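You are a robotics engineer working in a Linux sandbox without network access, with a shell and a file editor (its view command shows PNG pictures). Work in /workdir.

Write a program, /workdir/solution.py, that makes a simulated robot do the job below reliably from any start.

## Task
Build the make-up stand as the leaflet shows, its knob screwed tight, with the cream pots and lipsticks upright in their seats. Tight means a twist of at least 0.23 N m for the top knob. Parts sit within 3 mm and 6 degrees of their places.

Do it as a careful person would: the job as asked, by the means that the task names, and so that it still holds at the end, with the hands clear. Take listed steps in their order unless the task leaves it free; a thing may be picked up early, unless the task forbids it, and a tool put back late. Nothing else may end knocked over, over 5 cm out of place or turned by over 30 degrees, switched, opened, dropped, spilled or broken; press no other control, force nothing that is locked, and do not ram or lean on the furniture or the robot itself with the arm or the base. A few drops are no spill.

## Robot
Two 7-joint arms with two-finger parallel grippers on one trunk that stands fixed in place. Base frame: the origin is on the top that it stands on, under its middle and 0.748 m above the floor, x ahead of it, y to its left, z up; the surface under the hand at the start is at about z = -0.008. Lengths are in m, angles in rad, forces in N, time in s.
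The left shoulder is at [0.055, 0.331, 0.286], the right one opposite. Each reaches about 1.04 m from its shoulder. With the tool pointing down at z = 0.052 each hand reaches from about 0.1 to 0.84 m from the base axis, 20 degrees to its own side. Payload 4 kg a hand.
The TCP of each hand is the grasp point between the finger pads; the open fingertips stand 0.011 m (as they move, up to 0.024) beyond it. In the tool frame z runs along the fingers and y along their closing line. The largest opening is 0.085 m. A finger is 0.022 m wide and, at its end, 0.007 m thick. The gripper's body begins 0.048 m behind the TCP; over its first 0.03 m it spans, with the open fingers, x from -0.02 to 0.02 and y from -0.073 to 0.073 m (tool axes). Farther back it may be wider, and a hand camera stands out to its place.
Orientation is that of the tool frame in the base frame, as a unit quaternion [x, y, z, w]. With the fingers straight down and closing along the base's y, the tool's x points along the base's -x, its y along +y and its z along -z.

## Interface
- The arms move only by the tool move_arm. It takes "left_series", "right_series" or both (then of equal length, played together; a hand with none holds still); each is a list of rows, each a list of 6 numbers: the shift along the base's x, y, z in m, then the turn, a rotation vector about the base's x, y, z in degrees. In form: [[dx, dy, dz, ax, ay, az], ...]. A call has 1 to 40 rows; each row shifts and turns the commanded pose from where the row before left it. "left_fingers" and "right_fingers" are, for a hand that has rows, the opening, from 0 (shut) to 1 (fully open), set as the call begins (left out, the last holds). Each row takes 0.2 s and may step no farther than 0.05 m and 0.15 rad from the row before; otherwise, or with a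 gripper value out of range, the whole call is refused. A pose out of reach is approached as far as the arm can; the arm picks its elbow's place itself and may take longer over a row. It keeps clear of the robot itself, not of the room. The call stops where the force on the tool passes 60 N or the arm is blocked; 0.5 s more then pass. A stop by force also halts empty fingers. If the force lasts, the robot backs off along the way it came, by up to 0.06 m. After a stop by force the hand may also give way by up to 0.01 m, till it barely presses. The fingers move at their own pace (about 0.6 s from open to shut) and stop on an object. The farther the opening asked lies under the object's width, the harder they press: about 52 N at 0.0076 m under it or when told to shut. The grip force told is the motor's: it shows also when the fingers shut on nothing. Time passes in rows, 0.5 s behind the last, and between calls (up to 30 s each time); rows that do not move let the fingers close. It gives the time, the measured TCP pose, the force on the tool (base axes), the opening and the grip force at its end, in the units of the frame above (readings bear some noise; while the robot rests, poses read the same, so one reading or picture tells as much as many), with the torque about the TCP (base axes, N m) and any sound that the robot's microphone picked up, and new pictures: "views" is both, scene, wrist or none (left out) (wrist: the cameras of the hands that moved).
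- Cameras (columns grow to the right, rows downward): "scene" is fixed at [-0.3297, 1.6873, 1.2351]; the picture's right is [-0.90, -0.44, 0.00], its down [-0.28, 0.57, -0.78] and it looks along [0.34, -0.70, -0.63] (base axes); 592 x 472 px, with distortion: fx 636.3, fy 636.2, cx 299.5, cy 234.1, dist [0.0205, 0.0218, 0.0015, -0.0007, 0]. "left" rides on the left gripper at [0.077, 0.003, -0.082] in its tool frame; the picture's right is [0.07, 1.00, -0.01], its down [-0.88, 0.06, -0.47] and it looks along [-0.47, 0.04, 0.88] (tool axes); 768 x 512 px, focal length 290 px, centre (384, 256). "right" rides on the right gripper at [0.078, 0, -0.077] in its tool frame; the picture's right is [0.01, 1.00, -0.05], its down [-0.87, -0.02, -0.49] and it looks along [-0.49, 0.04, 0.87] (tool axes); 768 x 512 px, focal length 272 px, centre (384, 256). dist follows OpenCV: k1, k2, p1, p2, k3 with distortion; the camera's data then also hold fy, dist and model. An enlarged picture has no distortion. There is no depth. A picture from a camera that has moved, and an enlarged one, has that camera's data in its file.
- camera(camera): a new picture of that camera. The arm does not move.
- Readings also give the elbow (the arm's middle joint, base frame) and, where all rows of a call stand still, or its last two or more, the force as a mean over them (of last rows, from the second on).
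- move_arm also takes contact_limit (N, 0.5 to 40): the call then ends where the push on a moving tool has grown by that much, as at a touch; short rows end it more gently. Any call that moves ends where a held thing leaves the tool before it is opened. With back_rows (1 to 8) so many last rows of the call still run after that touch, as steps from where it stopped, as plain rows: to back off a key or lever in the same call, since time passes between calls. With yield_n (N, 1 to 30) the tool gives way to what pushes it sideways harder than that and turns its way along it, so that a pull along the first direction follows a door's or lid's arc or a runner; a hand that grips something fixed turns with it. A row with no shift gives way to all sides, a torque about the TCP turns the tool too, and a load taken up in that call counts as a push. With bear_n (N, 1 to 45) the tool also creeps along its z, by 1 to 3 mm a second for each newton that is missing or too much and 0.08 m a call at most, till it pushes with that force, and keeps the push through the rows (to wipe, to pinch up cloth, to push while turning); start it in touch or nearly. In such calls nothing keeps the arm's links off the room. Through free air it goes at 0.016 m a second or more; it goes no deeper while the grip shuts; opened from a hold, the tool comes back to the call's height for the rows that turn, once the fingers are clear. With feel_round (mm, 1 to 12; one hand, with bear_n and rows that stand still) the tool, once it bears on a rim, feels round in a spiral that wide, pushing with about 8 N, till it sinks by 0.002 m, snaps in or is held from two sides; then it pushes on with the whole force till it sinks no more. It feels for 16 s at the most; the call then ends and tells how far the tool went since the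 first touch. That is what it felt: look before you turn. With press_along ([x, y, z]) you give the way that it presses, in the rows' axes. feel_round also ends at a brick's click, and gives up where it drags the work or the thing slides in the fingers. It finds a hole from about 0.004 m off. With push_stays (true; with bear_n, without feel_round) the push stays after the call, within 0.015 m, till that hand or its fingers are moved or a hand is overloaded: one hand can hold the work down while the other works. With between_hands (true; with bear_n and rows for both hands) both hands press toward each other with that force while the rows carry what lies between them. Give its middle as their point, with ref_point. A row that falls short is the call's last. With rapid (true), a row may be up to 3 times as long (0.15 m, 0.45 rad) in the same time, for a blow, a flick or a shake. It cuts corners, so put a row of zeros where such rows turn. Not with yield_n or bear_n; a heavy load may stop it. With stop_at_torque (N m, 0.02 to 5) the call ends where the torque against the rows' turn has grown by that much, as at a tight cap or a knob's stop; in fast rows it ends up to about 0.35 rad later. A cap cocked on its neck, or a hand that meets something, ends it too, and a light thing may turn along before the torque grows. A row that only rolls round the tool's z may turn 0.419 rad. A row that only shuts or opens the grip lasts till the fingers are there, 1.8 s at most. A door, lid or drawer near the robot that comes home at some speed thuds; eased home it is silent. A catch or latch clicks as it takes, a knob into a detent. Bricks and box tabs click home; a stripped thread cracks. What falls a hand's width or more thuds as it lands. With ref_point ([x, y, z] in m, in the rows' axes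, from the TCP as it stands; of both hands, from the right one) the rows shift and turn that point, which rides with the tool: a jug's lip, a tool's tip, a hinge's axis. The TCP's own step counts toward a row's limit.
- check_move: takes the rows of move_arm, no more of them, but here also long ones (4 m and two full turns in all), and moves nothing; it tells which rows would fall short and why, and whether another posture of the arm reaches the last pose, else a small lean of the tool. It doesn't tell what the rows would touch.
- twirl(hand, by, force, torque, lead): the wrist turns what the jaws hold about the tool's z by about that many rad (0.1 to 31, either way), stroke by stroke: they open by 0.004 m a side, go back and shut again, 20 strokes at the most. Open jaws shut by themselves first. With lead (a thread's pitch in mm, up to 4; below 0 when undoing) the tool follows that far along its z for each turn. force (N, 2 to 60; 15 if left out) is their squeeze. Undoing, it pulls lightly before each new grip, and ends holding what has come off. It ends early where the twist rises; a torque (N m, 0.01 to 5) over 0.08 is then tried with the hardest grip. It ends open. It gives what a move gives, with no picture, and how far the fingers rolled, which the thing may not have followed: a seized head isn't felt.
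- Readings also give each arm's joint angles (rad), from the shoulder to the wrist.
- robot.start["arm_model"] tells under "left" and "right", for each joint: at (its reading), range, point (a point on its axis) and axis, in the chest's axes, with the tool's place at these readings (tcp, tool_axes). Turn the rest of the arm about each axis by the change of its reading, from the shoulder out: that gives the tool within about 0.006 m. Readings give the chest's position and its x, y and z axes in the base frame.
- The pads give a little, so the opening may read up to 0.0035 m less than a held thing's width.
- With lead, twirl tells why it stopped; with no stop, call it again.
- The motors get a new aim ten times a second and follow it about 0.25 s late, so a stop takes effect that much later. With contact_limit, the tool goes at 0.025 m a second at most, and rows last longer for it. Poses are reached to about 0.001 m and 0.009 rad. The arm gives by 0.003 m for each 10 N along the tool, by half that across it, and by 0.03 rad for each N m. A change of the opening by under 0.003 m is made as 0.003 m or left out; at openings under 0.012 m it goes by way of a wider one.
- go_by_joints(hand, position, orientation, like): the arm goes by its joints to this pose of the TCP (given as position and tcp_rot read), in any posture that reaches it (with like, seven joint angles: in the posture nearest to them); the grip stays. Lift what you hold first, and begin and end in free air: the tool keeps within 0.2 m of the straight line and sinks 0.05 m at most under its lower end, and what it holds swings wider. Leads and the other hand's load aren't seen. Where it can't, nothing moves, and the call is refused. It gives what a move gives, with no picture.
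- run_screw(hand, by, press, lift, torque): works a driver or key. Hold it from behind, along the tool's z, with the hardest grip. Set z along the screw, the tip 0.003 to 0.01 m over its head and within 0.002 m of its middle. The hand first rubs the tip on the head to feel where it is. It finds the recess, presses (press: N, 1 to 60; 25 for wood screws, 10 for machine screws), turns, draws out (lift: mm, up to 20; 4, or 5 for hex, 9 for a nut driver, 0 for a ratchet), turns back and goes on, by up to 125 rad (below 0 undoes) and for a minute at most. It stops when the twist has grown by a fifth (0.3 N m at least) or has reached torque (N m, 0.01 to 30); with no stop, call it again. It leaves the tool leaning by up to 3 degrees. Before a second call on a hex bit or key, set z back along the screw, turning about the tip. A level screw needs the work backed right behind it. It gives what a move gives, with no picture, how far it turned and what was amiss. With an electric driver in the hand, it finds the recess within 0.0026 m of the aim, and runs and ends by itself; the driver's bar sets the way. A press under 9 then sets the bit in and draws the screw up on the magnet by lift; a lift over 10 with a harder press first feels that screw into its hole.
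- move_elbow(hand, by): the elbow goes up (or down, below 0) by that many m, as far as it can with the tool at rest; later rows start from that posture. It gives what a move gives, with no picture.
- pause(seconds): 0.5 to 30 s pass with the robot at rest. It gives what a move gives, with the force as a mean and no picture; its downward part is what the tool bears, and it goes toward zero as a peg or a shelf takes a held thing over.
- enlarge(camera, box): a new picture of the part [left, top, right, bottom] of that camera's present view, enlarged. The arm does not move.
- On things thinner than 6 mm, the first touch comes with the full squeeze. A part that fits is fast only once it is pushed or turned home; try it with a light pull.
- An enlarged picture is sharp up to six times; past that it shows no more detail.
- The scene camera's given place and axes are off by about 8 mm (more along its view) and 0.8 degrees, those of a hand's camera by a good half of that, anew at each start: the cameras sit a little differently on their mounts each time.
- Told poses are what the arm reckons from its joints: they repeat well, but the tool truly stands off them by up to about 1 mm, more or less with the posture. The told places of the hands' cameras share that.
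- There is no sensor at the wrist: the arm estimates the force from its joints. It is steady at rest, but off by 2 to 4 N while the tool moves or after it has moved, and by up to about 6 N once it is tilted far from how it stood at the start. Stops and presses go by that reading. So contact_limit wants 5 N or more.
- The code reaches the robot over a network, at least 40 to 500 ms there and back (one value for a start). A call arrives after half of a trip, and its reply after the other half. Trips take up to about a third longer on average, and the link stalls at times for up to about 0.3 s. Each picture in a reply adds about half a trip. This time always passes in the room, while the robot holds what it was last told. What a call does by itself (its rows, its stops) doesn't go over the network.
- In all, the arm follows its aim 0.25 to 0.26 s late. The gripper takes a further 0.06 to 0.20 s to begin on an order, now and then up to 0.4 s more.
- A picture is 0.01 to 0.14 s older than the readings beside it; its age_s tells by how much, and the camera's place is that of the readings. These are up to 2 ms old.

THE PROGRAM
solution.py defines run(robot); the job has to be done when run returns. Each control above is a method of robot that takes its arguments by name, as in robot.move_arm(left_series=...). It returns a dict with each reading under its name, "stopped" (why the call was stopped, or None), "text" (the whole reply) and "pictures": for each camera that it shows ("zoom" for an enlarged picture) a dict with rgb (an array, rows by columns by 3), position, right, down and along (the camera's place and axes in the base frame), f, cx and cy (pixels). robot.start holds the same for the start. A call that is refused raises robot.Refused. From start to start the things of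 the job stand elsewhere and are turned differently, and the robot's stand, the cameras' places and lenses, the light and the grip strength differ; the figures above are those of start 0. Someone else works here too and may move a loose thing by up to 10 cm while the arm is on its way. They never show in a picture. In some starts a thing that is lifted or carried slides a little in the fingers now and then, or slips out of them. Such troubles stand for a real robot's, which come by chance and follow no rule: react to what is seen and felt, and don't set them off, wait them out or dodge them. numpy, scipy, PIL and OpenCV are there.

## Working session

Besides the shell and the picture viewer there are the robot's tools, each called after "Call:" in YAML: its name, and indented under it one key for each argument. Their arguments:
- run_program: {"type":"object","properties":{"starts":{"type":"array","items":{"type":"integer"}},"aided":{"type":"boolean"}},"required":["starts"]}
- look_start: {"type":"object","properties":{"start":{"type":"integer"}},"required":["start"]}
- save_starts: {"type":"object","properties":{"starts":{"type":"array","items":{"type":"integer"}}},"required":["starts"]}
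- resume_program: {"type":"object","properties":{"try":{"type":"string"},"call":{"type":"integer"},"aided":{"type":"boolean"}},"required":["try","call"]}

Start 0 reads:
time_s: 0.0
left_position: [0.0662, 0.8053, 0.281]
left_tcp_rot: [-0.001, 1.0, 0.001, 0.0]
left_wrist_force: [0.0, 0.0, 0.0]
left_moment: [0.0, 0.0, 0.0]
left_width: 0.0853
left_gripper_force: 0.1
left_joint angles: [-1.326, 0.424, 0.358, 1.421, -0.148, 1.321, -1.452]
left_elbow: [0.0968, 0.5011, 0.6679]
right_position: [0.4509, 0.0906, 0.2675]
right_tcp_rot: [0.0, 1.0, 0.0, 0.0]
right_wrist_force: [0.0, 0.0, 0.0]
right_moment: [0.0, 0.0, 0.0]
right_width: 0.0853
right_gripper_force: 0.1
right_joint angles: [0.824, 0.672, 0.01, 1.019, -0.007, 1.45, 2.325]
right_elbow: [0.242, -0.141, 0.6152]
chest position: [0.0, 0.0001, 0.2858]
chest axes: [[1.0, 0.0004, 0.0], [-0.0004, 1.0, 0.0], [0.0, 0.0, 1.0]]
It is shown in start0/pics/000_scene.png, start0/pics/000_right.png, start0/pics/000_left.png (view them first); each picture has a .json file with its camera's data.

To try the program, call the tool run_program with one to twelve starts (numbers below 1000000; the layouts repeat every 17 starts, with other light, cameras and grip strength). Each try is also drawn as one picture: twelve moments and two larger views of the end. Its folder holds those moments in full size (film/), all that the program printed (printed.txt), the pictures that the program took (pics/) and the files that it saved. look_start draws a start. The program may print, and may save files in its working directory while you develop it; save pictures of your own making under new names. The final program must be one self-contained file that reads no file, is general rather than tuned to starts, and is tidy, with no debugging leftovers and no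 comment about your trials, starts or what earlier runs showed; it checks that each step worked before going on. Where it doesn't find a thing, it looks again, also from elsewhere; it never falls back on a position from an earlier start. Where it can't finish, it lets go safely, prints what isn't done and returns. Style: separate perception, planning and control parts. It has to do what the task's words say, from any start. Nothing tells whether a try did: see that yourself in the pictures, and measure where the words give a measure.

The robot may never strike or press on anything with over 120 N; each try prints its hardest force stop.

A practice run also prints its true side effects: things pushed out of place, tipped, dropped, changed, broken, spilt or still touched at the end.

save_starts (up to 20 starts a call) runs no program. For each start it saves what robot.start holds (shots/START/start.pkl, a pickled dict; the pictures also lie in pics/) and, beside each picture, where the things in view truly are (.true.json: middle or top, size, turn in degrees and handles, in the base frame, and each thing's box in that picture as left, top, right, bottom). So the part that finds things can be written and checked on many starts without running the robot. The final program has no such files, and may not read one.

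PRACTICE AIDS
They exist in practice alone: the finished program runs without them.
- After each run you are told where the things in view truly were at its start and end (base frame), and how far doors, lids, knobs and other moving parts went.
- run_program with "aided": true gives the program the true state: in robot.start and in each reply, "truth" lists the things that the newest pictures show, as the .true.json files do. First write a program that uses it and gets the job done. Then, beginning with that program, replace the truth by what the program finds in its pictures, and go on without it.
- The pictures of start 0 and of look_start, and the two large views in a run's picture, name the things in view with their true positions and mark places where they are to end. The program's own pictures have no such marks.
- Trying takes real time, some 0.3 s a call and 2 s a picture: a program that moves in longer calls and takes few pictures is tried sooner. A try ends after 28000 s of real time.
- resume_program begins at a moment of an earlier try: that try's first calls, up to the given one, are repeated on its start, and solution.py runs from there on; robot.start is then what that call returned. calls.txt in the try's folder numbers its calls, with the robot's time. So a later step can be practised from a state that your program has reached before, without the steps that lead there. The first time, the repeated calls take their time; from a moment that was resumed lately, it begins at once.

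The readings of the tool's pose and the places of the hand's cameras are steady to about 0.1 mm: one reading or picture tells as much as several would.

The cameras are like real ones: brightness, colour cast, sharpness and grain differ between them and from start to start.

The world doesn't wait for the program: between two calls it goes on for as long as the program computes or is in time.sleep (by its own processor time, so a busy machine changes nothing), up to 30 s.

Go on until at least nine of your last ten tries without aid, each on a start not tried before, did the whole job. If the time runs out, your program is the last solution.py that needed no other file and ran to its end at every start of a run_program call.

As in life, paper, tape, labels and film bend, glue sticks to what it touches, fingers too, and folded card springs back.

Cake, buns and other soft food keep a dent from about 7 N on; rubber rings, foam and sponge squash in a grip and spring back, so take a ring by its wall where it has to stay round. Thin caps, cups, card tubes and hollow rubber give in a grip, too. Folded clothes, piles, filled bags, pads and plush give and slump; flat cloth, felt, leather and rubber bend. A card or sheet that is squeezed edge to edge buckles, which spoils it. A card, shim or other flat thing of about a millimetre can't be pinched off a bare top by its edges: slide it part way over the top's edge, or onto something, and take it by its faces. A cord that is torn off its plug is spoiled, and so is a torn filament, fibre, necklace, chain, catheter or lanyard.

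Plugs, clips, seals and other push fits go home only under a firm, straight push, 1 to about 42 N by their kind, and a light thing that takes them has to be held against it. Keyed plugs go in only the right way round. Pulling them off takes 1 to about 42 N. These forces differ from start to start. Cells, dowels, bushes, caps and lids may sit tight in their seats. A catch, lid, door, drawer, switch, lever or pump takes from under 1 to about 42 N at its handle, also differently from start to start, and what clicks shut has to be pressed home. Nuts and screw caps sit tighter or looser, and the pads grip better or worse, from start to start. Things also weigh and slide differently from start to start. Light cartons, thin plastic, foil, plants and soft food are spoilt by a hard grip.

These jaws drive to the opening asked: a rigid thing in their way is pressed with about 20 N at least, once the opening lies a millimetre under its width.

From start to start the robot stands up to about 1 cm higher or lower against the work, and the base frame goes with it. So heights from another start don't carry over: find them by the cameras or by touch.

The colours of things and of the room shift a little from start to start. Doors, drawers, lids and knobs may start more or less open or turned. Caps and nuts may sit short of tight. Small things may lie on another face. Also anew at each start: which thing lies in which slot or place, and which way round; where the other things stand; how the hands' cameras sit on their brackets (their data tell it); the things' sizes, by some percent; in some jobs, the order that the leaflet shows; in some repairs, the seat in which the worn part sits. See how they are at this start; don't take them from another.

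```bash
cd /workdir; ls -laR . | head -50; cat start0/pics/*.json; nproc; free -g; python3 -c "import cv2, numpy, scipy; print(cv2.__version__, numpy.__version__, scipy.__version__)"
```

```text
.:
total 16
drwxr-xr-x  4 agent agent 4096 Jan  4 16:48 .
drwxr-xr-x 22 root  root  4096 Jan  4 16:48 ..
drwxr-xr-x  2 agent agent 4096 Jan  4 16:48 pics
drwxr-xr-x  3 agent agent 4096 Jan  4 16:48 start0

./pics:
total 8
drwxr-xr-x 2 agent agent 4096 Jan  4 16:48 .
drwxr-xr-x 4 agent agent 4096 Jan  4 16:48 ..

./start0:
total 12
drwxr-xr-x 3 agent agent 4096 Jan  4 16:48 .
drwxr-xr-x 4 agent agent 4096 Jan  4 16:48 ..
drwxr-xr-x 2 agent agent 4096 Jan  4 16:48 pics

./start0/pics:
total 1512
drwxr-xr-x 2 agent agent   4096 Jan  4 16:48 .
drwxr-xr-x 3 agent agent   4096 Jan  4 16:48 ..
-rw-r--r-- 1 agent agent    198 Jan  1  1970 000_left.json
-rw-r--r-- 1 agent agent 588401 Jan  1  1970 000_left.png
-rw-r--r-- 1 agent agent    198 Jan  1  1970 000_right.json
-rw-r--r-- 1 agent agent 537960 Jan  1  1970 000_right.png
-rw-r--r-- 1 agent agent    276 Jan  1  1970 000_scene.json
-rw-r--r-- 1 agent agent 396677 Jan  1  1970 000_scene.png
{"position": [-0.0109, 0.8073, 0.3645], "right": [-0.0677, 0.9977, 0.011], "down": [0.8801, 0.0546, 0.4716], "along": [0.4699, 0.0415, -0.8818], "f": 290.1, "cx": 384.0, "cy": 256.0, "age_s": 0.024}{"position": [0.3726, 0.0905, 0.3435], "right": [-0.0069, 0.9989, 0.0474], "down": [0.8703, -0.0173, 0.4921], "along": [0.4923, 0.0447, -0.8692], "f": 271.8, "cx": 384.0, "cy": 256.0, "age_s": 0.03}{"position": [-0.3297, 1.6873, 1.2351], "right": [-0.8973, -0.4414, 0.0], "down": [-0.2784, 0.566, -0.776], "along": [0.3425, -0.6963, -0.6307], "f": 636.3, "cx": 299.5, "cy": 234.1, "fy": 636.2, "dist": [0.0205, 0.0218, 0.0015, -0.0007, 0], "model": "radial",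 "age_s": 0.085}2
               total        used        free      shared  buff/cache   available
Mem:               3           0           3           0           0           3
Swap:              0           0           0
4.12.0 2.3.5 1.16.1
```

View /workdir/start0/pics/000_scene.png

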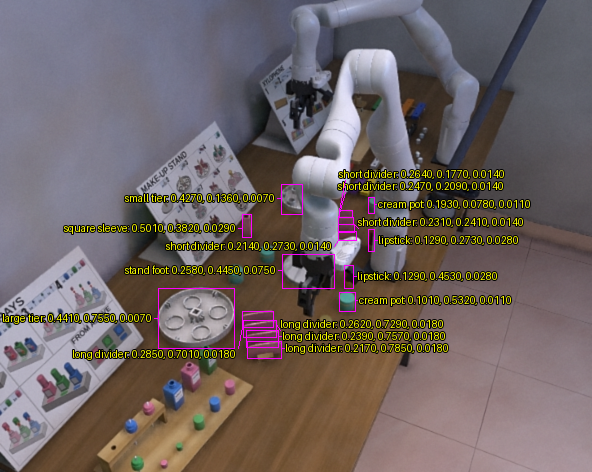

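View /workdir/start0/pics/000_right.png

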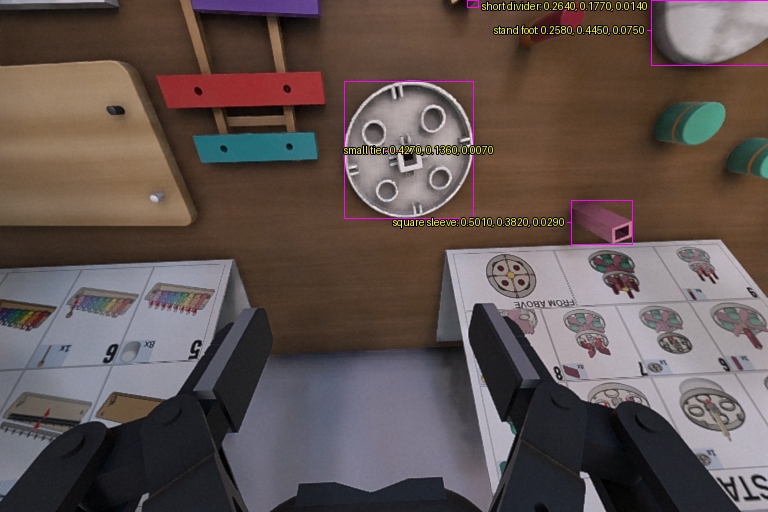

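View /workdir/start0/pics/000_left.png

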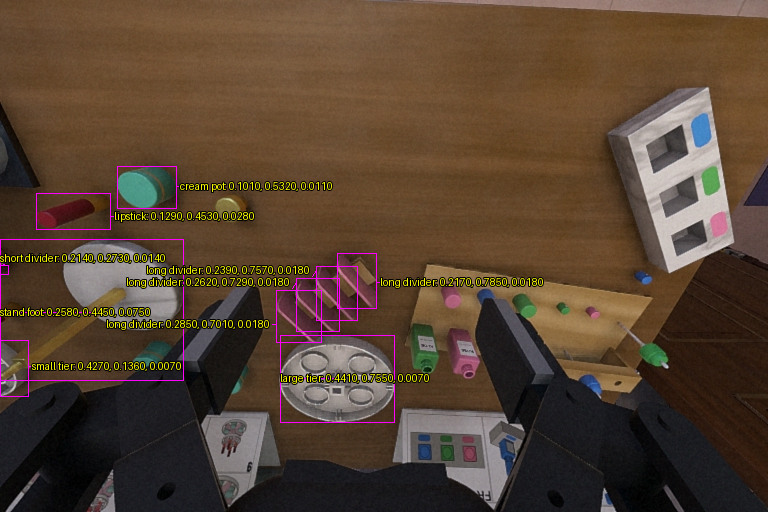

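Call:
save_starts:
  starts: [0,1,2,3,4,5,6,7,8,9,10,11,12,13,14,15,16]

```text
shots/0: start.pkl, pics/000_scene.true.json, pics/000_right.true.json, pics/000_left.true.json
shots/1: start.pkl, pics/000_scene.true.json, pics/000_right.true.json, pics/000_left.true.json
shots/2: start.pkl, pics/000_scene.true.json, pics/000_right.true.json, pics/000_left.true.json
shots/3: start.pkl, pics/000_scene.true.json, pics/000_right.true.json, pics/000_left.true.json
shots/4: start.pkl, pics/000_scene.true.json, pics/000_right.true.json, pics/000_left.true.json
shots/5: start.pkl, pics/000_scene.true.json, pics/000_right.true.json, pics/000_left.true.json
shots/6: start.pkl, pics/000_scene.true.json, pics/000_right.true.json, pics/000_left.true.json
shots/7: start.pkl, pics/000_scene.true.json, pics/000_right.true.json, pics/000_left.true.json
shots/8: start.pkl, pics/000_scene.true.json, pics/000_right.true.json, pics/000_left.true.json
shots/9: start.pkl, pics/000_scene.true.json, pics/000_right.true.json, pics/000_left.true.json
shots/10: start.pkl, pics/000_scene.true.json, pics/000_right.true.json, pics/000_left.true.json
shots/11: start.pkl, pics/000_scene.true.json, pics/000_right.true.json, pics/000_left.true.json
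shots/12: start.pkl, pics/000_scene.true.json, pics/000_right.true.json, pics/000_left.true.json
shots/13: start.pkl, pics/000_scene.true.json, pics/000_right.true.json, pics/000_left.true.json
shots/14: start.pkl, pics/000_scene.true.json, pics/000_right.true.json, pics/000_left.true.json
shots/15: start.pkl, pics/000_scene.true.json, pics/000_right.true.json, pics/000_left.true.json
shots/16: start.pkl, pics/000_scene.true.json, pics/000_right.true.json, pics/000_left.true.json
```

```bash
cd /workdir; ls -R shots/0; for c in scene right left; do cat shots/0/pics/000_$c.true.json; echo; echo; done; python3 -c "
import pickle
d=pickle.load(open('shots/0/start.pkl','rb'))
for k,v in d.items():
    if k=='pictures':
        for c,p in v.items(): print(c,{a:(b.shape if a=='rgb' else b) for a,b in p.items()})
    else: print(k,':',v)
"
```

```text
shots/0:
pics
start.pkl

shots/0/pics:
000_left.json
000_left.png
000_left.true.json
000_right.json
000_right.png
000_right.true.json
000_scene.json
000_scene.png
000_scene.true.json
{"time_s": 0.0, "things": [{"name": "stand foot", "centre": [0.258, 0.445, 0.075], "size": [0.15, 0.15, 0.167], "yaw": 0.0, "tilt": 0, "foot_top_z": [-0.008, 0.159], "box": [282, 254, 334, 288]}, {"name": "large tier", "centre": [0.441, 0.755, 0.007], "size": [0.201, 0.201, 0.03], "yaw": -90.0, "tilt": 0, "foot_top_z": [-0.008, 0.022], "box": [158, 288, 234, 348]}, {"name": "small tier", "centre": [0.427, 0.136, 0.007], "size": [0.15, 0.15, 0.03], "yaw": -77.0, "tilt": 0, "foot_top_z": [-0.008, 0.022], "box": [281, 184, 302, 214]}, {"name": "square sleeve", "centre": [0.501, 0.382, 0.029], "size": [0.022, 0.022, 0.075], "yaw": -155.0, "tilt": 0, "foot_top_z": [-0.008, 0.067], "box": [242, 214, 251, 237]}, {"name": "long divider", "centre": [0.217, 0.785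, 0.018], "size": [0.083, 0.004, 0.042], "yaw": 39.0, "tilt": 0, "foot_top_z": [-0.003, 0.039], "box": [247, 341, 281, 358]}, {"name": "long divider", "centre": [0.239, 0.757, 0.018], "size": [0.083, 0.004, 0.042], "yaw": 39.0, "tilt": 0, "foot_top_z": [-0.003, 0.039], "box": [246, 330, 278, 347]}, {"name": "long divider", "centre": [0.262, 0.729, 0.018], "size": [0.083, 0.004, 0.042], "yaw": 39.0, "tilt": 0, "foot_top_z": [-0.003, 0.039], "box": [243, 320, 276, 337]}, {"name": "long divider", "centre": [0.285, 0.701, 0.018], "size": [0.083, 0.004, 0.042], "yaw": 39.0, "tilt": 0, "foot_top_z": [-0.003, 0.039], "box": [242, 311, 273, 327]}, {"name": "short divider", "centre": [0.214, 0.273, 0.014], "size": [0.058, 0.004, 0.034], "yaw": 28.0, "tilt": 0, "foot_top_z": [-0.003, 0.031], "box": [338, 231, 356, 240]}, {"name": "short divider", "centre": [0.231, 0.241, 0.014], "size": [0.058, 0.004, 0.034], "yaw": 28.0, "tilt": 0, "foot_top_z": [-0.003, 0.031], "box": [338, 224, 354, 232]}, {"name": "short divider", "centre": [0.247, 0.209, 0.014], "size": [0.058, 0.004, 0.034], "yaw": 28.0, "tilt": 0, "foot_top_z": [-0.003, 0.031], "box": [338, 217, 353, 224]}, {"name": "short divider", "centre": [0.264, 0.177, 0.014], "size": [0.058, 0.004, 0.034], "yaw": 28.0, "tilt": 0, "foot_top_z": [-0.003, 0.031], "box": [339, 210, 352, 217]}, {"name": "cream pot", "centre": [0.193, 0.078, 0.011], "size": [0.043, 0.043, 0.038], "yaw": -130.0, "tilt": 0, "foot_top_z": [-0.008, 0.03], "box": [368, 197, 374, 213]}, {"name": "lipstick", "centre": [0.129, 0.453, 0.028], "size": [0.02, 0.02, 0.072], "yaw": 154.0, "tilt": 0, "foot_top_z": [-0.008, 0.064], "box": [344, 265, 353, 288]}, {"name": "cream pot", "centre": [0.101, 0.532, 0.011], "size": [0.043, 0.043, 0.038], "yaw": 108.0, "tilt": 0, "foot_top_z":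 [-0.008, 0.03], "box": [339, 292, 355, 311]}, {"name": "lipstick", "centre": [0.129, 0.273, 0.028], "size": [0.02, 0.02, 0.072], "yaw": -145.0, "tilt": 0, "foot_top_z": [-0.008, 0.064], "box": [368, 229, 374, 251]}]}

{"time_s": 0.0, "things": [{"name": "stand foot", "centre": [0.258, 0.445, 0.075], "size": [0.15, 0.15, 0.167], "yaw": 0.0, "tilt": 0, "foot_top_z": [-0.008, 0.159], "box": [651, 0, 768, 65]}, {"name": "large tier", "centre": [0.441, 0.755, 0.007], "size": [0.201, 0.201, 0.03], "yaw": -90.0, "tilt": 0, "foot_top_z": [-0.008, 0.022]}, {"name": "small tier", "centre": [0.427, 0.136, 0.007], "size": [0.15, 0.15, 0.03], "yaw": -77.0, "tilt": 0, "foot_top_z": [-0.008, 0.022], "box": [344, 81, 473, 218]}, {"name": "square sleeve", "centre": [0.501, 0.382, 0.029], "size": [0.022, 0.022, 0.075], "yaw": -155.0, "tilt": 0, "foot_top_z": [-0.008, 0.067], "box": [571, 200, 632, 244]}, {"name": "long divider", "centre": [0.217, 0.785, 0.018], "size": [0.083, 0.004, 0.042], "yaw": 39.0, "tilt": 0, "foot_top_z": [-0.003, 0.039]}, {"name": "long divider", "centre": [0.239, 0.757, 0.018], "size": [0.083, 0.004, 0.042], "yaw": 39.0, "tilt": 0, "foot_top_z": [-0.003, 0.039]}, {"name": "long divider", "centre": [0.262, 0.729, 0.018], "size": [0.083, 0.004, 0.042], "yaw": 39.0, "tilt": 0, "foot_top_z": [-0.003, 0.039]}, {"name": "long divider", "centre": [0.285, 0.701, 0.018], "size": [0.083, 0.004, 0.042], "yaw": 39.0, "tilt": 0, "foot_top_z": [-0.003, 0.039]}, {"name": "short divider", "centre": [0.214, 0.273, 0.014], "size": [0.058, 0.004, 0.034], "yaw": 28.0, "tilt": 0, "foot_top_z": [-0.003, 0.031]}, {"name": "short divider", "centre": [0.231, 0.241, 0.014], "size": [0.058, 0.004, 0.034], "yaw": 28.0, "tilt": 0, "foot_top_z": [-0.003, 0.031]}, {"name": "short divider", "centre":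 [0.247, 0.209, 0.014], "size": [0.058, 0.004, 0.034], "yaw": 28.0, "tilt": 0, "foot_top_z": [-0.003, 0.031]}, {"name": "short divider", "centre": [0.264, 0.177, 0.014], "size": [0.058, 0.004, 0.034], "yaw": 28.0, "tilt": 0, "foot_top_z": [-0.003, 0.031], "box": [467, 0, 478, 7]}, {"name": "cream pot", "centre": [0.193, 0.078, 0.011], "size": [0.043, 0.043, 0.038], "yaw": -130.0, "tilt": 0, "foot_top_z": [-0.008, 0.03]}, {"name": "lipstick", "centre": [0.129, 0.453, 0.028], "size": [0.02, 0.02, 0.072], "yaw": 154.0, "tilt": 0, "foot_top_z": [-0.008, 0.064]}, {"name": "cream pot", "centre": [0.101, 0.532, 0.011], "size": [0.043, 0.043, 0.038], "yaw": 108.0, "tilt": 0, "foot_top_z": [-0.008, 0.03]}, {"name": "lipstick", "centre": [0.129, 0.273, 0.028], "size": [0.02, 0.02, 0.072], "yaw": -145.0, "tilt": 0, "foot_top_z": [-0.008, 0.064]}]}

{"time_s": 0.0, "things": [{"name": "stand foot", "centre": [0.258, 0.445, 0.075], "size": [0.15, 0.15, 0.167], "yaw": 0.0, "tilt": 0, "foot_top_z": [-0.008, 0.159], "box": [0, 239, 183, 380]}, {"name": "large tier", "centre": [0.441, 0.755, 0.007], "size": [0.201, 0.201, 0.03], "yaw": -90.0, "tilt": 0, "foot_top_z": [-0.008, 0.022], "box": [280, 335, 394, 422]}, {"name": "small tier", "centre": [0.427, 0.136, 0.007], "size": [0.15, 0.15, 0.03], "yaw": -77.0, "tilt": 0, "foot_top_z": [-0.008, 0.022], "box": [0, 340, 28, 396]}, {"name": "square sleeve", "centre": [0.501, 0.382, 0.029], "size": [0.022, 0.022, 0.075], "yaw": -155.0, "tilt": 0, "foot_top_z": [-0.008, 0.067]}, {"name": "long divider", "centre": [0.217, 0.785, 0.018], "size": [0.083, 0.004, 0.042], "yaw": 39.0, "tilt": 0, "foot_top_z": [-0.003, 0.039], "box": [337, 253, 376, 308]}, {"name": "long divider", "centre": [0.239, 0.757, 0.018], "size": [0.083, 0.004, 0.042], "yaw":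 39.0, "tilt": 0, "foot_top_z": [-0.003, 0.039], "box": [316, 266, 357, 320]}, {"name": "long divider", "centre": [0.262, 0.729, 0.018], "size": [0.083, 0.004, 0.042], "yaw": 39.0, "tilt": 0, "foot_top_z": [-0.003, 0.039], "box": [296, 278, 339, 331]}, {"name": "long divider", "centre": [0.285, 0.701, 0.018], "size": [0.083, 0.004, 0.042], "yaw": 39.0, "tilt": 0, "foot_top_z": [-0.003, 0.039], "box": [276, 290, 321, 342]}, {"name": "short divider", "centre": [0.214, 0.273, 0.014], "size": [0.058, 0.004, 0.034], "yaw": 28.0, "tilt": 0, "foot_top_z": [-0.003, 0.031], "box": [0, 265, 8, 274]}, {"name": "short divider", "centre": [0.231, 0.241, 0.014], "size": [0.058, 0.004, 0.034], "yaw": 28.0, "tilt": 0, "foot_top_z": [-0.003, 0.031]}, {"name": "short divider", "centre": [0.247, 0.209, 0.014], "size": [0.058, 0.004, 0.034], "yaw": 28.0, "tilt": 0, "foot_top_z": [-0.003, 0.031]}, {"name": "short divider", "centre": [0.264, 0.177, 0.014], "size": [0.058, 0.004, 0.034], "yaw": 28.0, "tilt": 0, "foot_top_z": [-0.003, 0.031]}, {"name": "cream pot", "centre": [0.193, 0.078, 0.011], "size": [0.043, 0.043, 0.038], "yaw": -130.0, "tilt": 0, "foot_top_z": [-0.008, 0.03]}, {"name": "lipstick", "centre": [0.129, 0.453, 0.028], "size": [0.02, 0.02, 0.072], "yaw": 154.0, "tilt": 0, "foot_top_z": [-0.008, 0.064], "box": [36, 193, 110, 229]}, {"name": "cream pot", "centre": [0.101, 0.532, 0.011], "size": [0.043, 0.043, 0.038], "yaw": 108.0, "tilt": 0, "foot_top_z": [-0.008, 0.03], "box": [117, 166, 176, 208]}, {"name": "lipstick", "centre": [0.129, 0.273, 0.028], "size": [0.02, 0.02, 0.072], "yaw": -145.0, "tilt": 0, "foot_top_z": [-0.008, 0.064]}]}

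stopped : None
text : time_s: 0.0
left_position: [0.0662, 0.8053, 0.281]
left_tcp_rot: [-0.001, 1.0, 0.001, 0.0]
left_wrist_force: [0.0, 0.0, 0.0]
left_moment: [0.0, 0.0, 0.0]
left_width: 0.0853
left_gripper_force: 0.1
left_joint angles: [-1.326, 0.424, 0.358, 1.421, -0.148, 1.321, -1.452]
left_elbow: [0.0968, 0.5011, 0.6679]
right_position: [0.4509, 0.0906, 0.2675]
right_tcp_rot: [0.0, 1.0, 0.0, 0.0]
right_wrist_force: [0.0, 0.0, 0.0]
right_moment: [0.0, 0.0, 0.0]
right_width: 0.0853
right_gripper_force: 0.1
right_joint angles: [0.824, 0.672, 0.01, 1.019, -0.007, 1.45, 2.325]
right_elbow: [0.242, -0.141, 0.6152]
chest position: [0.0, 0.0001, 0.2858]
chest axes: [[1.0, 0.0004, 0.0], [-0.0004, 1.0, 0.0], [0.0, 0.0, 1.0]]
time_s : 0.0
left_position : [0.0662, 0.8053, 0.281]
left_tcp_rot : [-0.001, 1.0, 0.001, 0.0]
left_wrist_force : [0.0, 0.0, 0.0]
left_moment : [0.0, 0.0, 0.0]
left_width : 0.0853
left_gripper_force : 0.1
left_joint angles : [-1.326, 0.424, 0.358, 1.421, -0.148, 1.321, -1.452]
left_elbow : [0.0968, 0.5011, 0.6679]
right_position : [0.4509, 0.0906, 0.2675]
right_tcp_rot : [0.0, 1.0, 0.0, 0.0]
right_wrist_force : [0.0, 0.0, 0.0]
right_moment : [0.0, 0.0, 0.0]
right_width : 0.0853
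right_gripper_force : 0.1
right_joint angles : [0.824, 0.672, 0.01, 1.019, -0.007, 1.45, 2.325]
right_elbow : [0.242, -0.141, 0.6152]
chest position : [0.0, 0.0001, 0.2858]
chest axes : [[1.0, 0.0004, 0.0], [-0.0004, 1.0, 0.0], [0.0, 0.0, 1.0]]
scene {'position': array([-0.3297,  1.6873,  1.2351]), 'right': array([-0.8973, -0.4414,  0.    ]), 'down': array([-0.2784,  0.566 , -0.776 ]), 'along': array([ 0.3425, -0.6963, -0.6307]), 'f': 636.3, 'cx': 299.5, 'cy': 234.1, 'fy': 636.2, 'dist': array([ 0.0205,  0.0218,  0.0015, -0.0007,  0.    ]), 'model': 'radial', 'age_s': 0.085, 'rgb': (472, 592, 3)}
right {'position': array([0.3726, 0.0905, 0.3435]), 'right': array([-0.0069,  0.9989,  0.0474]), 'down': array([ 0.8703, -0.0173,  0.4921]), 'along': array([ 0.4923,  0.0447, -0.8692]), 'f': 271.8, 'cx': 384.0, 'cy': 256.0, 'age_s': 0.03, 'rgb': (512, 768, 3)}
left {'position': array([-0.0109,  0.8073,  0.3645]), 'right': array([-0.0677,  0.9977,  0.011 ]), 'down': array([0.8801, 0.0546, 0.4716]), 'along': array([ 0.4699,  0.0415, -0.8818]), 'f': 290.1, 'cx': 384.0, 'cy': 256.0, 'age_s': 0.024, 'rgb': (512, 768, 3)}
arm_model : {'left': {'at': [-1.32593, 0.42412, 0.35797, 1.4207, -0.1487, 1.32139, -1.45229], 'range': [[-3.05433, 3.05433], [-2.19911, 2.19911], [-3.05433, 3.05433], [0.03491, 2.53073], [-3.05433, 3.05433], [-2.04204, 2.04204], [-3.05433, 3.05433]], 'point': [[0.06, 0.33, -0.1283], [0.0548, 0.3313, 0.0], [0.0696, 0.4169, 0.1918], [0.0969, 0.5014, 0.3826], [0.0789, 0.7025, 0.3306], [0.0667, 0.8045, 0.3047], [0.0667, 0.8048, 0.1372]], 'axis': [[0.0, 0.0, -1.0], [-0.9702, 0.2424, 0.0], [0.0998, 0.3993, 0.9114], [-0.9861, -0.0827, 0.1442], [-0.1166, 0.9625, -0.2449], [-0.9928, -0.1201, 0.0006], [-0.0008, 0.0018, -1.0]], 'slides': [False, False, False, False, False, False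, False], 'tcp': [0.0666, 0.8051, -0.0048], 'tool_axes': [[-1.0, -0.0018, 0.0008], [-0.0018, 1.0, 0.0018], [-0.0008, 0.0018, -1.0]]}, 'right': {'at': [0.82449, 0.67213, 0.0103, 1.01945, -0.00646, 1.44985, 2.3253], 'range': [[-3.05433, 3.05433], [-2.19911, 2.19911], [-3.05433, 3.05433], [0.03491, 2.53073], [-3.05433, 3.05433], [-2.04204, 2.04204], [-3.05433, 3.05433]], 'point': [[0.06, -0.33, -0.1283], [0.0639, -0.3336, 0.0], [0.1576, -0.2418, 0.1647], [0.2418, -0.1413, 0.3292], [0.379, 0.0138, 0.3041], [0.451, 0.0905, 0.2913], [0.4509, 0.0906, 0.1239]], 'axis': [[0.0, 0.0, 1.0], [-0.7342, 0.6789, 0.0], [-0.4227, -0.4572, -0.7825], [-0.7287, 0.6848, -0.0064], [-0.6804, -0.7229, 0.1205], [-0.7282, 0.6854, -0.0001], [-0.0002, -0.0001, 1.0]], 'slides': [False, False, False, False, False, False, False], 'tcp': [0.4509, 0.0906, -0.0182], 'tool_axes': [[-1.0, 0.0006, -0.0002], [0.0006, 1.0, 0.0001], [0.0002, 0.0001, -1.0]]}}
```

```bash
cd /workdir; python3 -c "
import json,pickle
for s in range(17):
    d=pickle.load(open(f'shots/{s}/start.pkl','rb'))
    print('== start',s, d['left_position'], d['right_position'], d['left_tcp_rot'], d['right_tcp_rot'], d['pictures']['scene']['position'], d['pictures']['left']['f'], d['pictures']['right']['f'])
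    t=json.load(open(f'shots/{s}/pics/000_scene.true.json'))
    for x in t['things']:
        print('  ',x['name'],x['centre'],x['size'],x['yaw'],x['tilt'],x['foot_top_z'], {k:v for k,v in x.items() if k not in ('name','centre','size','yaw','tilt','foot_top_z','box')} or '')
" > /tmp/all.txt; grep -v divider /tmp/all.txt | head -150
```

```text
== start 0 [0.0662, 0.8053, 0.281] [0.4509, 0.0906, 0.2675] [-0.001, 1.0, 0.001, 0.0] [0.0, 1.0, 0.0, 0.0] [-0.3297  1.6873  1.2351] 290.1 271.8
   stand foot [0.258, 0.445, 0.075] [0.15, 0.15, 0.167] 0.0 0 [-0.008, 0.159] 
   large tier [0.441, 0.755, 0.007] [0.201, 0.201, 0.03] -90.0 0 [-0.008, 0.022] 
   small tier [0.427, 0.136, 0.007] [0.15, 0.15, 0.03] -77.0 0 [-0.008, 0.022] 
   square sleeve [0.501, 0.382, 0.029] [0.022, 0.022, 0.075] -155.0 0 [-0.008, 0.067] 
   cream pot [0.193, 0.078, 0.011] [0.043, 0.043, 0.038] -130.0 0 [-0.008, 0.03] 
   lipstick [0.129, 0.453, 0.028] [0.02, 0.02, 0.072] 154.0 0 [-0.008, 0.064] 
   cream pot [0.101, 0.532, 0.011] [0.043, 0.043, 0.038] 108.0 0 [-0.008, 0.03] 
   lipstick [0.129, 0.273, 0.028] [0.02, 0.02, 0.072] -145.0 0 [-0.008, 0.064] 
== start 1 [0.4385, 0.1366, 0.2768] [0.4881, -0.2393, 0.2894] [0.0, 1.0, 0.0, 0.0] [0.0, 1.0, 0.0, 0.001] [-0.0944 -0.0045  0.7948] 256.7 301.5
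   stand foot [0.324, -0.04, 0.089] [0.16, 0.16, 0.178] 172.0 0 [-0.001, 0.178] 
   large tier [0.457, 0.283, 0.015] [0.214, 0.214, 0.032] -98.0 0 [-0.001, 0.031] 
   small tier [0.384, -0.31, 0.015] [0.16, 0.16, 0.032] -88.0 0 [-0.001, 0.031] 
   square sleeve [0.214, 0.009, 0.039] [0.024, 0.024, 0.08] 72.0 0 [-0.001, 0.08] 
   cream pot [0.329, 0.139, 0.02] [0.045, 0.045, 0.041] -175.0 0 [-0.001, 0.04] 
   lipstick [0.455, -0.141, 0.038] [0.021, 0.021, 0.077] 8.0 0 [-0.001, 0.076] 
   cream pot [0.111, 0.136, 0.02] [0.045, 0.045, 0.041] -75.0 0 [-0.001, 0.04] 
   lipstick [0.163, -0.12, 0.038] [0.021, 0.021, 0.077] 126.0 0 [-0.001, 0.076] 
== start 2 [0.3678, 0.5572, 0.3562] [0.3713, 0.0607, 0.2684] [0.0, 1.0, 0.0, 0.0] [0.0, 1.0, 0.0, 0.0] [-0.1612 -0.3875  0.8128] 270.9 251.8
   stand foot [0.227, 0.114, 0.086] [0.156, 0.156, 0.173] 70.0 0 [0.0, 0.173] 
   large tier [0.445, 0.51, 0.015] [0.208, 0.208, 0.031] -99.0 0 [0.0, 0.031] 
   small tier [0.464, -0.076, 0.015] [0.156, 0.156, 0.031] -77.0 0 [0.0, 0.031] 
   square sleeve [0.314, 0.281, 0.039] [0.023, 0.023, 0.078] -38.0 0 [0.0, 0.078] 
   cream pot [0.303, 0.351, 0.019] [0.044, 0.044, 0.039] -108.0 0 [0.0, 0.039] 
   lipstick [0.502, 0.129, 0.037] [0.021, 0.021, 0.075] -131.0 0 [0.0, 0.075] 
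   cream pot [0.16, 0.398, 0.019] [0.044, 0.044, 0.039] 91.0 0 [0.0, 0.039] 
   lipstick [0.398, 0.178, 0.037] [0.021, 0.021, 0.075] 149.0 0 [0.0, 0.075] 
== start 3 [0.3968, 0.4852, 0.318] [0.3761, 0.0053, 0.2541] [0.0, 1.0, 0.0, -0.001] [0.0, 1.0, 0.0, 0.0] [0.0731 0.047  1.138 ] 287.5 285.6
   stand foot [0.264, 0.111, 0.081] [0.161, 0.161, 0.179] -16.0 0 [-0.008, 0.171] 
   large tier [0.489, 0.365, 0.008] [0.215, 0.215, 0.032] -94.0 0 [-0.008, 0.024] 
   small tier [0.453, -0.255, 0.008] [0.161, 0.161, 0.032] 160.0 0 [-0.008, 0.024] 
   square sleeve [0.25, -0.072, 0.032] [0.024, 0.024, 0.081] -90.0 0 [-0.008, 0.072] 
   cream pot [0.468, 0.176, 0.012] [0.046, 0.046, 0.041] -96.0 0 [-0.008, 0.032] 
   lipstick [0.35, -0.036, 0.03] [0.022, 0.022, 0.077] -159.0 0 [-0.008, 0.069] 
   cream pot [0.154, 0.305, 0.012] [0.046, 0.046, 0.041] -91.0 0 [-0.008, 0.032] 
   lipstick [0.409, 0.011, 0.03] [0.022, 0.022, 0.077] -59.0 0 [-0.008, 0.069] 
== start 4 [0.4517, 0.0858, 0.2993] [0.4529, -0.3011, 0.3079] [0.0, 1.0, 0.0, 0.0] [0.001, 1.0, 0.0, 0.001] [-0.0138  0.0141  1.1354] 264.4 262.6
   stand foot [0.311, -0.014, 0.08] [0.149, 0.149, 0.165] -73.0 0 [-0.002, 0.163] 
   large tier [0.47, 0.3, 0.013] [0.198, 0.198, 0.03] -97.0 0 [-0.002, 0.027] 
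   small tier [0.536, -0.294, 0.013] [0.149, 0.149, 0.03] -65.0 0 [-0.002, 0.027] 
   square sleeve [0.515, -0.132, 0.035] [0.022, 0.022, 0.074] -7.0 0 [-0.002, 0.072] 
   cream pot [0.18, 0.079, 0.017] [0.042, 0.042, 0.038] -48.0 0 [-0.002, 0.035] 
   lipstick [0.126, 0.127, 0.033] [0.02, 0.02, 0.071] 157.0 0 [-0.002, 0.069] 
   cream pot [0.499, -0.067, 0.017] [0.042, 0.042, 0.038] -179.0 0 [-0.002, 0.035] 
   lipstick [0.229, -0.199, 0.033] [0.02, 0.02, 0.071] 141.0 0 [-0.002, 0.069] 
== start 5 [0.4838, 0.5582, 0.2541] [0.4589, -0.0337, 0.2592] [0.001, 1.0, 0.0, 0.001] [0.001, 1.0, 0.001, 0.0] [-0.3532  1.1128  1.459 ] 249.9 297.0
   stand foot [0.373, 0.157, 0.076] [0.151, 0.151, 0.168] -152.0 0 [-0.008, 0.16] 
   large tier [0.477, 0.443, 0.007] [0.201, 0.201, 0.03] -76.0 0 [-0.008, 0.022] 
   small tier [0.456, -0.109, 0.007] [0.151, 0.151, 0.03] 178.0 0 [-0.008, 0.022] 
   square sleeve [0.162, -0.147, 0.03] [0.022, 0.022, 0.075] 87.0 0 [-0.008, 0.067] 
   cream pot [0.225, -0.004, 0.011] [0.043, 0.043, 0.038] -87.0 0 [-0.008, 0.03] 
   lipstick [0.21, -0.05, 0.028] [0.02, 0.02, 0.072] 83.0 0 [-0.008, 0.064] 
   cream pot [0.194, 0.199, 0.011] [0.043, 0.043, 0.038] -106.0 0 [-0.008, 0.03] 
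   lipstick [0.115, -0.104, 0.028] [0.02, 0.02, 0.072] 99.0 0 [-0.008, 0.064] 
== start 6 [0.3723, -0.0569, 0.3473] [0.5065, -0.541, 0.2828] [0.0, 1.0, 0.0, 0.0] [0.0, 1.0, 0.0, 0.0] [-0.2858  0.3308  0.6622] 244.3 278.5
   stand foot [0.313, -0.161, 0.077] [0.149, 0.149, 0.166] 120.0 0 [-0.006, 0.16] 
   large tier [0.69, -0.314, 0.009] [0.199, 0.199, 0.03] -52.0 0 [-0.006, 0.024] 
   small tier [0.278, 0.145, 0.009] [0.149, 0.149, 0.03] -128.0 0 [-0.006, 0.024] 
   square sleeve [0.327, -0.37, 0.031] [0.022, 0.022, 0.075] 80.0 0 [-0.006, 0.069] 
   cream pot [0.517, -0.194, 0.013] [0.042, 0.042, 0.038] -176.0 0 [-0.006, 0.032] 
   lipstick [0.194, -0.21, 0.03] [0.02, 0.02, 0.072] 110.0 0 [-0.006, 0.066] 
   cream pot [0.356, -0.009, 0.013] [0.042, 0.042, 0.038] 158.0 0 [-0.006, 0.032] 
   lipstick [0.526, -0.133, 0.03] [0.02, 0.02, 0.072] -29.0 0 [-0.006, 0.066] 
== start 7 [0.4834, 0.3992, 0.3095] [0.3762, -0.0052, 0.3193] [0.0, 1.0, 0.0, 0.001] [-0.001, 1.0, 0.0, 0.0] [-0.1883 -0.976   0.9268] 275.3 252.7
   stand foot [0.433, 0.1, 0.079] [0.151, 0.151, 0.168] -73.0 0 [-0.005, 0.163] 
   large tier [0.52, 0.312, 0.01] [0.202, 0.202, 0.03] -108.0 0 [-0.005, 0.025] 
   small tier [0.46, -0.275, 0.01] [0.151, 0.151, 0.03] -100.0 0 [-0.005, 0.025] 
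   square sleeve [0.527, 0.031, 0.033] [0.022, 0.022, 0.076] -161.0 0 [-0.005, 0.071] 
   cream pot [0.444, -0.05, 0.014] [0.043, 0.043, 0.038] 159.0 0 [-0.005, 0.033] 
   lipstick [0.26, -0.078, 0.031] [0.02, 0.02, 0.073] 60.0 0 [-0.005, 0.068] 
   cream pot [0.49, -0.157, 0.014] [0.043, 0.043, 0.038] -57.0 0 [-0.005, 0.033] 
   lipstick [0.209, -0.047, 0.031] [0.02, 0.02, 0.073] -112.0 0 [-0.005, 0.068] 
== start 8 [0.0668, 0.8048, 0.3028] [0.3766, 0.0017, 0.3469] [0.0, 1.0, 0.001, 0.0] [-0.001, 1.0, 0.0, 0.0] [0.0491 1.218  0.8203] 288.4 281.1
   stand foot [0.412, 0.388, 0.073] [0.142, 0.142, 0.158] 119.0 0 [-0.006, 0.152] 
   large tier [0.527, 0.75, 0.008] [0.19, 0.19, 0.028] -86.0 0 [-0.006, 0.022] 
   small tier [0.454, 0.146, 0.008] [0.142, 0.142, 0.028] -120.0 0 [-0.006, 0.022] 
   square sleeve [0.358, 0.521, 0.029] [0.021, 0.021, 0.071] 101.0 0 [-0.006, 0.065] 
   cream pot [0.183, 0.527, 0.012] [0.04, 0.04, 0.036] -38.0 0 [-0.006, 0.03] 
   lipstick [0.154, 0.409, 0.028] [0.019, 0.019, 0.068] 19.0 0 [-0.006, 0.062] 
   cream pot [0.261, 0.322, 0.012] [0.04, 0.04, 0.036] -106.0 0 [-0.006, 0.03] 
   lipstick [0.21, 0.477, 0.028] [0.019, 0.019, 0.068] -4.0 0 [-0.006, 0.062] 
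== start 9 [0.4069, 0.4338, 0.3353] [0.3761, 0.0098, 0.2928] [0.0, 1.0, 0.0, 0.0] [0.0, 1.0, 0.001, 0.0] [-0.2267  1.0586  0.9018] 268.0 300.7
   stand foot [0.33, 0.121, 0.068] [0.141, 0.141, 0.157] -58.0 0 [-0.01, 0.147] 
   large tier [0.477, 0.322, 0.004] [0.188, 0.188, 0.028] -96.0 0 [-0.01, 0.018] 
   small tier [0.369, -0.307, 0.004] [0.141, 0.141, 0.028] -66.0 0 [-0.01, 0.018] 
   square sleeve [0.136, -0.216, 0.025] [0.021, 0.021, 0.07] 114.0 0 [-0.01, 0.061] 
   cream pot [0.135, -0.124, 0.008] [0.04, 0.04, 0.036] -33.0 0 [-0.01, 0.026] 
   lipstick [0.267, -0.079, 0.024] [0.019, 0.019, 0.068] 69.0 0 [-0.01, 0.058] 
   cream pot [0.415, -0.082, 0.008] [0.04, 0.04, 0.036] -11.0 0 [-0.01, 0.026] 
   lipstick [0.191, 0.176, 0.024] [0.019, 0.019, 0.068] -2.0 0 [-0.01, 0.058] 
== start 10 [0.4384, 0.6116, 0.2593] [0.375, 0.0288, 0.2691] [0.0, 1.0, 0.0, 0.001] [0.0, 1.0, 0.0, 0.0] [-0.0978 -0.0307  1.1054] 242.0 253.0
   stand foot [0.292, 0.115, 0.074] [0.145, 0.145, 0.161] -75.0 0 [-0.006, 0.155] 
   large tier [0.55, 0.442, 0.008] [0.193, 0.193, 0.029] -96.0 0 [-0.006, 0.023] 
   small tier [0.427, -0.161, 0.008] [0.145, 0.145, 0.029] 117.0 0 [-0.006, 0.023] 
   square sleeve [0.117, 0.26, 0.03] [0.021, 0.021, 0.072] 179.0 0 [-0.006, 0.066] 
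   cream pot [0.099, 0.141, 0.012] [0.041, 0.041, 0.037] 8.0 0 [-0.006, 0.031] 
   lipstick [0.443, 0.2, 0.029] [0.019, 0.019, 0.07] -1.0 0 [-0.006, 0.063] 
   cream pot [0.23, 0.504, 0.012] [0.041, 0.041, 0.037] -144.0 0 [-0.006, 0.031] 
   lipstick [0.455, 0.101, 0.029] [0.019, 0.019, 0.07] 25.0 0 [-0.006, 0.063] 
== start 11 [0.4571, 0.0475, 0.2554] [0.5076, -0.5128, 0.2692] [0.0, 1.0, 0.0, 0.0] [0.0, 1.0, 0.0, 0.0] [ 0.0832 -0.857   0.7873] 272.7 302.0
   stand foot [0.289, -0.036, 0.073] [0.145, 0.145, 0.161] -117.0 0 [-0.008, 0.154] 
   large tier [0.476, 0.206, 0.007] [0.194, 0.194, 0.029] -91.0 0 [-0.008, 0.021] 
   small tier [0.547, -0.404, 0.007] [0.145, 0.145, 0.029] 80.0 0 [-0.008, 0.021] 
   square sleeve [0.324, -0.163, 0.029] [0.021, 0.021, 0.073] 176.0 0 [-0.008, 0.065] 
   lipstick [0.387, -0.158, 0.027] [0.019, 0.019, 0.07] -124.0 0 [-0.008, 0.062] 
   cream pot [0.424, 0.058, 0.011] [0.041, 0.041, 0.037] -46.0 0 [-0.008, 0.029] 
   lipstick [0.356, -0.289, 0.027] [0.019, 0.019, 0.07] -143.0 0 [-0.008, 0.062] 
   cream pot [0.44, -0.161, 0.011] [0.041, 0.041, 0.037] 123.0 0 [-0.008, 0.029] 
== start 12 [0.3991, 0.2284, 0.34] [0.4314, -0.1596, 0.3085] [0.0, 1.0, 0.0, 0.001] [0.0, 1.0, 0.0, 0.0] [0.2238 0.8473 0.7141] 302.0 296.0
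   stand foot [0.24, -0.009, 0.087] [0.157, 0.157, 0.175] 99.0 0 [0.0, 0.175] 
   large tier [0.525, 0.292, 0.016] [0.21, 0.21, 0.031] -88.0 0 [0.0, 0.031] 
   small tier [0.454, -0.286, 0.016] [0.157, 0.157, 0.031] -120.0 0 [0.0, 0.031] 
   square sleeve [0.371, -0.075, 0.039] [0.023, 0.023, 0.079] 123.0 0 [0.0, 0.078] 
   cream pot [0.497, 0.021, 0.02] [0.044, 0.044, 0.04] 124.0 0 [0.0, 0.04] 
   lipstick [0.129, -0.185, 0.038] [0.021, 0.021, 0.075] 34.0 0 [0.0, 0.075] 
   cream pot [0.214, 0.417, 0.02] [0.044, 0.044, 0.04] -114.0 0 [0.0, 0.04] 
   lipstick [0.169, -0.302, 0.038] [0.021, 0.021, 0.075] -135.0 0 [0.0, 0.075] 
== start 13 [0.5219, 0.3333, 0.2904] [0.3674, -0.0793, 0.3305] [0.0, 1.0, 0.0, 0.0] [0.0, 1.0, 0.0, 0.002] [-0.1965  0.669   0.8589] 285.3 290.7
   stand foot [0.358, -0.029, 0.082] [0.161, 0.161, 0.179] 15.0 0 [-0.007, 0.172] 
   large tier [0.456, 0.356, 0.009] [0.215, 0.215, 0.032] -83.0 0 [-0.007, 0.025] 
   small tier [0.387, -0.25, 0.009] [0.161, 0.161, 0.032] -74.0 0 [-0.007, 0.025] 
   square sleeve [0.501, -0.096, 0.033] [0.024, 0.024, 0.081] 119.0 0 [-0.007, 0.073] 
   cream pot [0.321, 0.175, 0.013] [0.046, 0.046, 0.041] 58.0 0 [-0.007, 0.033] 
   lipstick [0.201, 0.023, 0.031] [0.022, 0.022, 0.077] -28.0 0 [-0.007, 0.07] 
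   cream pot [0.218, 0.231, 0.013] [0.046, 0.046, 0.041] 106.0 0 [-0.007, 0.033] 
   lipstick [0.212, 0.065, 0.031] [0.022, 0.022, 0.077] -76.0 0 [-0.007, 0.07] 
== start 14 [0.457, 0.0474, 0.2597] [0.4683, -0.4167, 0.2702] [0.0, 1.0, 0.0, 0.0] [-0.001, 1.0, 0.0, 0.0] [-0.6447 -1.1091  1.2839] 266.1 301.0
   stand foot [0.256, -0.138, 0.075] [0.139, 0.139, 0.154] 168.0 0 [-0.002, 0.153] 
   large tier [0.497, -0.494, 0.012] [0.185, 0.185, 0.028] -97.0 0 [-0.002, 0.026] 
   small tier [0.481, 0.148, 0.012] [0.139, 0.139, 0.028] -175.0 0 [-0.002, 0.026] 
   square sleeve [0.223, -0.256, 0.033] [0.02, 0.02, 0.069] -137.0 0 [-0.002, 0.068] 
   cream pot [0.386, -0.181, 0.016] [0.039, 0.039, 0.035] 66.0 0 [-0.002, 0.033] 
   lipstick [0.458, -0.274, 0.032] [0.018, 0.018, 0.067] 11.0 0 [-0.002, 0.065] 
   cream pot [0.172, -0.402, 0.016] [0.039, 0.039, 0.035] -89.0 0 [-0.002, 0.033] 
   lipstick [0.091, -0.186, 0.032] [0.018, 0.018, 0.067] -150.0 0 [-0.002, 0.065] 
== start 15 [0.5395, 0.066, 0.3204] [0.4276, -0.3355, 0.3244] [0.0, 1.0, 0.0, 0.0] [0.001, 1.0, 0.0, 0.0] [-0.1755  0.6206  1.2157] 277.4 278.8
   stand foot [0.306, -0.056, 0.071] [0.142, 0.142, 0.158] -100.0 0 [-0.007, 0.15] 
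   large tier [0.522, 0.184, 0.007] [0.189, 0.189, 0.028] -106.0 0 [-0.007, 0.021] 
   small tier [0.389, -0.406, 0.007] [0.142, 0.142, 0.028] -132.0 0 [-0.007, 0.021] 
   square sleeve [0.397, -0.278, 0.028] [0.021, 0.021, 0.071] 171.0 0 [-0.007, 0.063] 
   cream pot [0.231, 0.159, 0.011] [0.04, 0.04, 0.036] -24.0 0 [-0.007, 0.029] 
   lipstick [0.132, -0.182, 0.027] [0.019, 0.019, 0.068] 107.0 0 [-0.007, 0.061] 
   cream pot [0.107, 0.123, 0.011] [0.04, 0.04, 0.036] 172.0 0 [-0.007, 0.029] 
   lipstick [0.266, -0.387, 0.027] [0.019, 0.019, 0.068] -8.0 0 [-0.007, 0.061] 
   cream pot [0.244, 0.053, 0.011] [0.04, 0.04, 0.036] 114.0 0 [-0.007, 0.029] 
   lipstick [0.099, -0.116, 0.027] [0.019, 0.019, 0.068] 72.0 0 [-0.007, 0.061] 
== start 16 [0.2063, 0.7812, 0.2937] [0.3767, 0.0091, 0.3271] [0.0, 1.0, 0.0, 0.0] [0.0, 1.0, 0.0, 0.001] [ 0.0215 -0.1583  0.8674] 294.0 267.4
   stand foot [0.333, 0.455, 0.075] [0.147, 0.147, 0.163] 88.0 0 [-0.007, 0.156] 
   large tier [0.508, 0.11, 0.008] [0.196, 0.196, 0.029] -89.0 0 [-0.007, 0.023] 
   small tier [0.56, 0.718, 0.008] [0.147, 0.147, 0.029] -81.0 0 [-0.007, 0.023] 
```

```bash
cd /workdir; python3 -c "
from PIL import Image
ims=[Image.open(f'shots/{s}/pics/000_scene.png') for s in range(0,6)]
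W,H=ims[0].size
m=Image.new('RGB',(W*3,H*2))
for i,im in enumerate(ims): m.paste(im,((i%3)*W,(i//3)*H))
m.save('/tmp/m.png')
"
```

```text
(no output)
```

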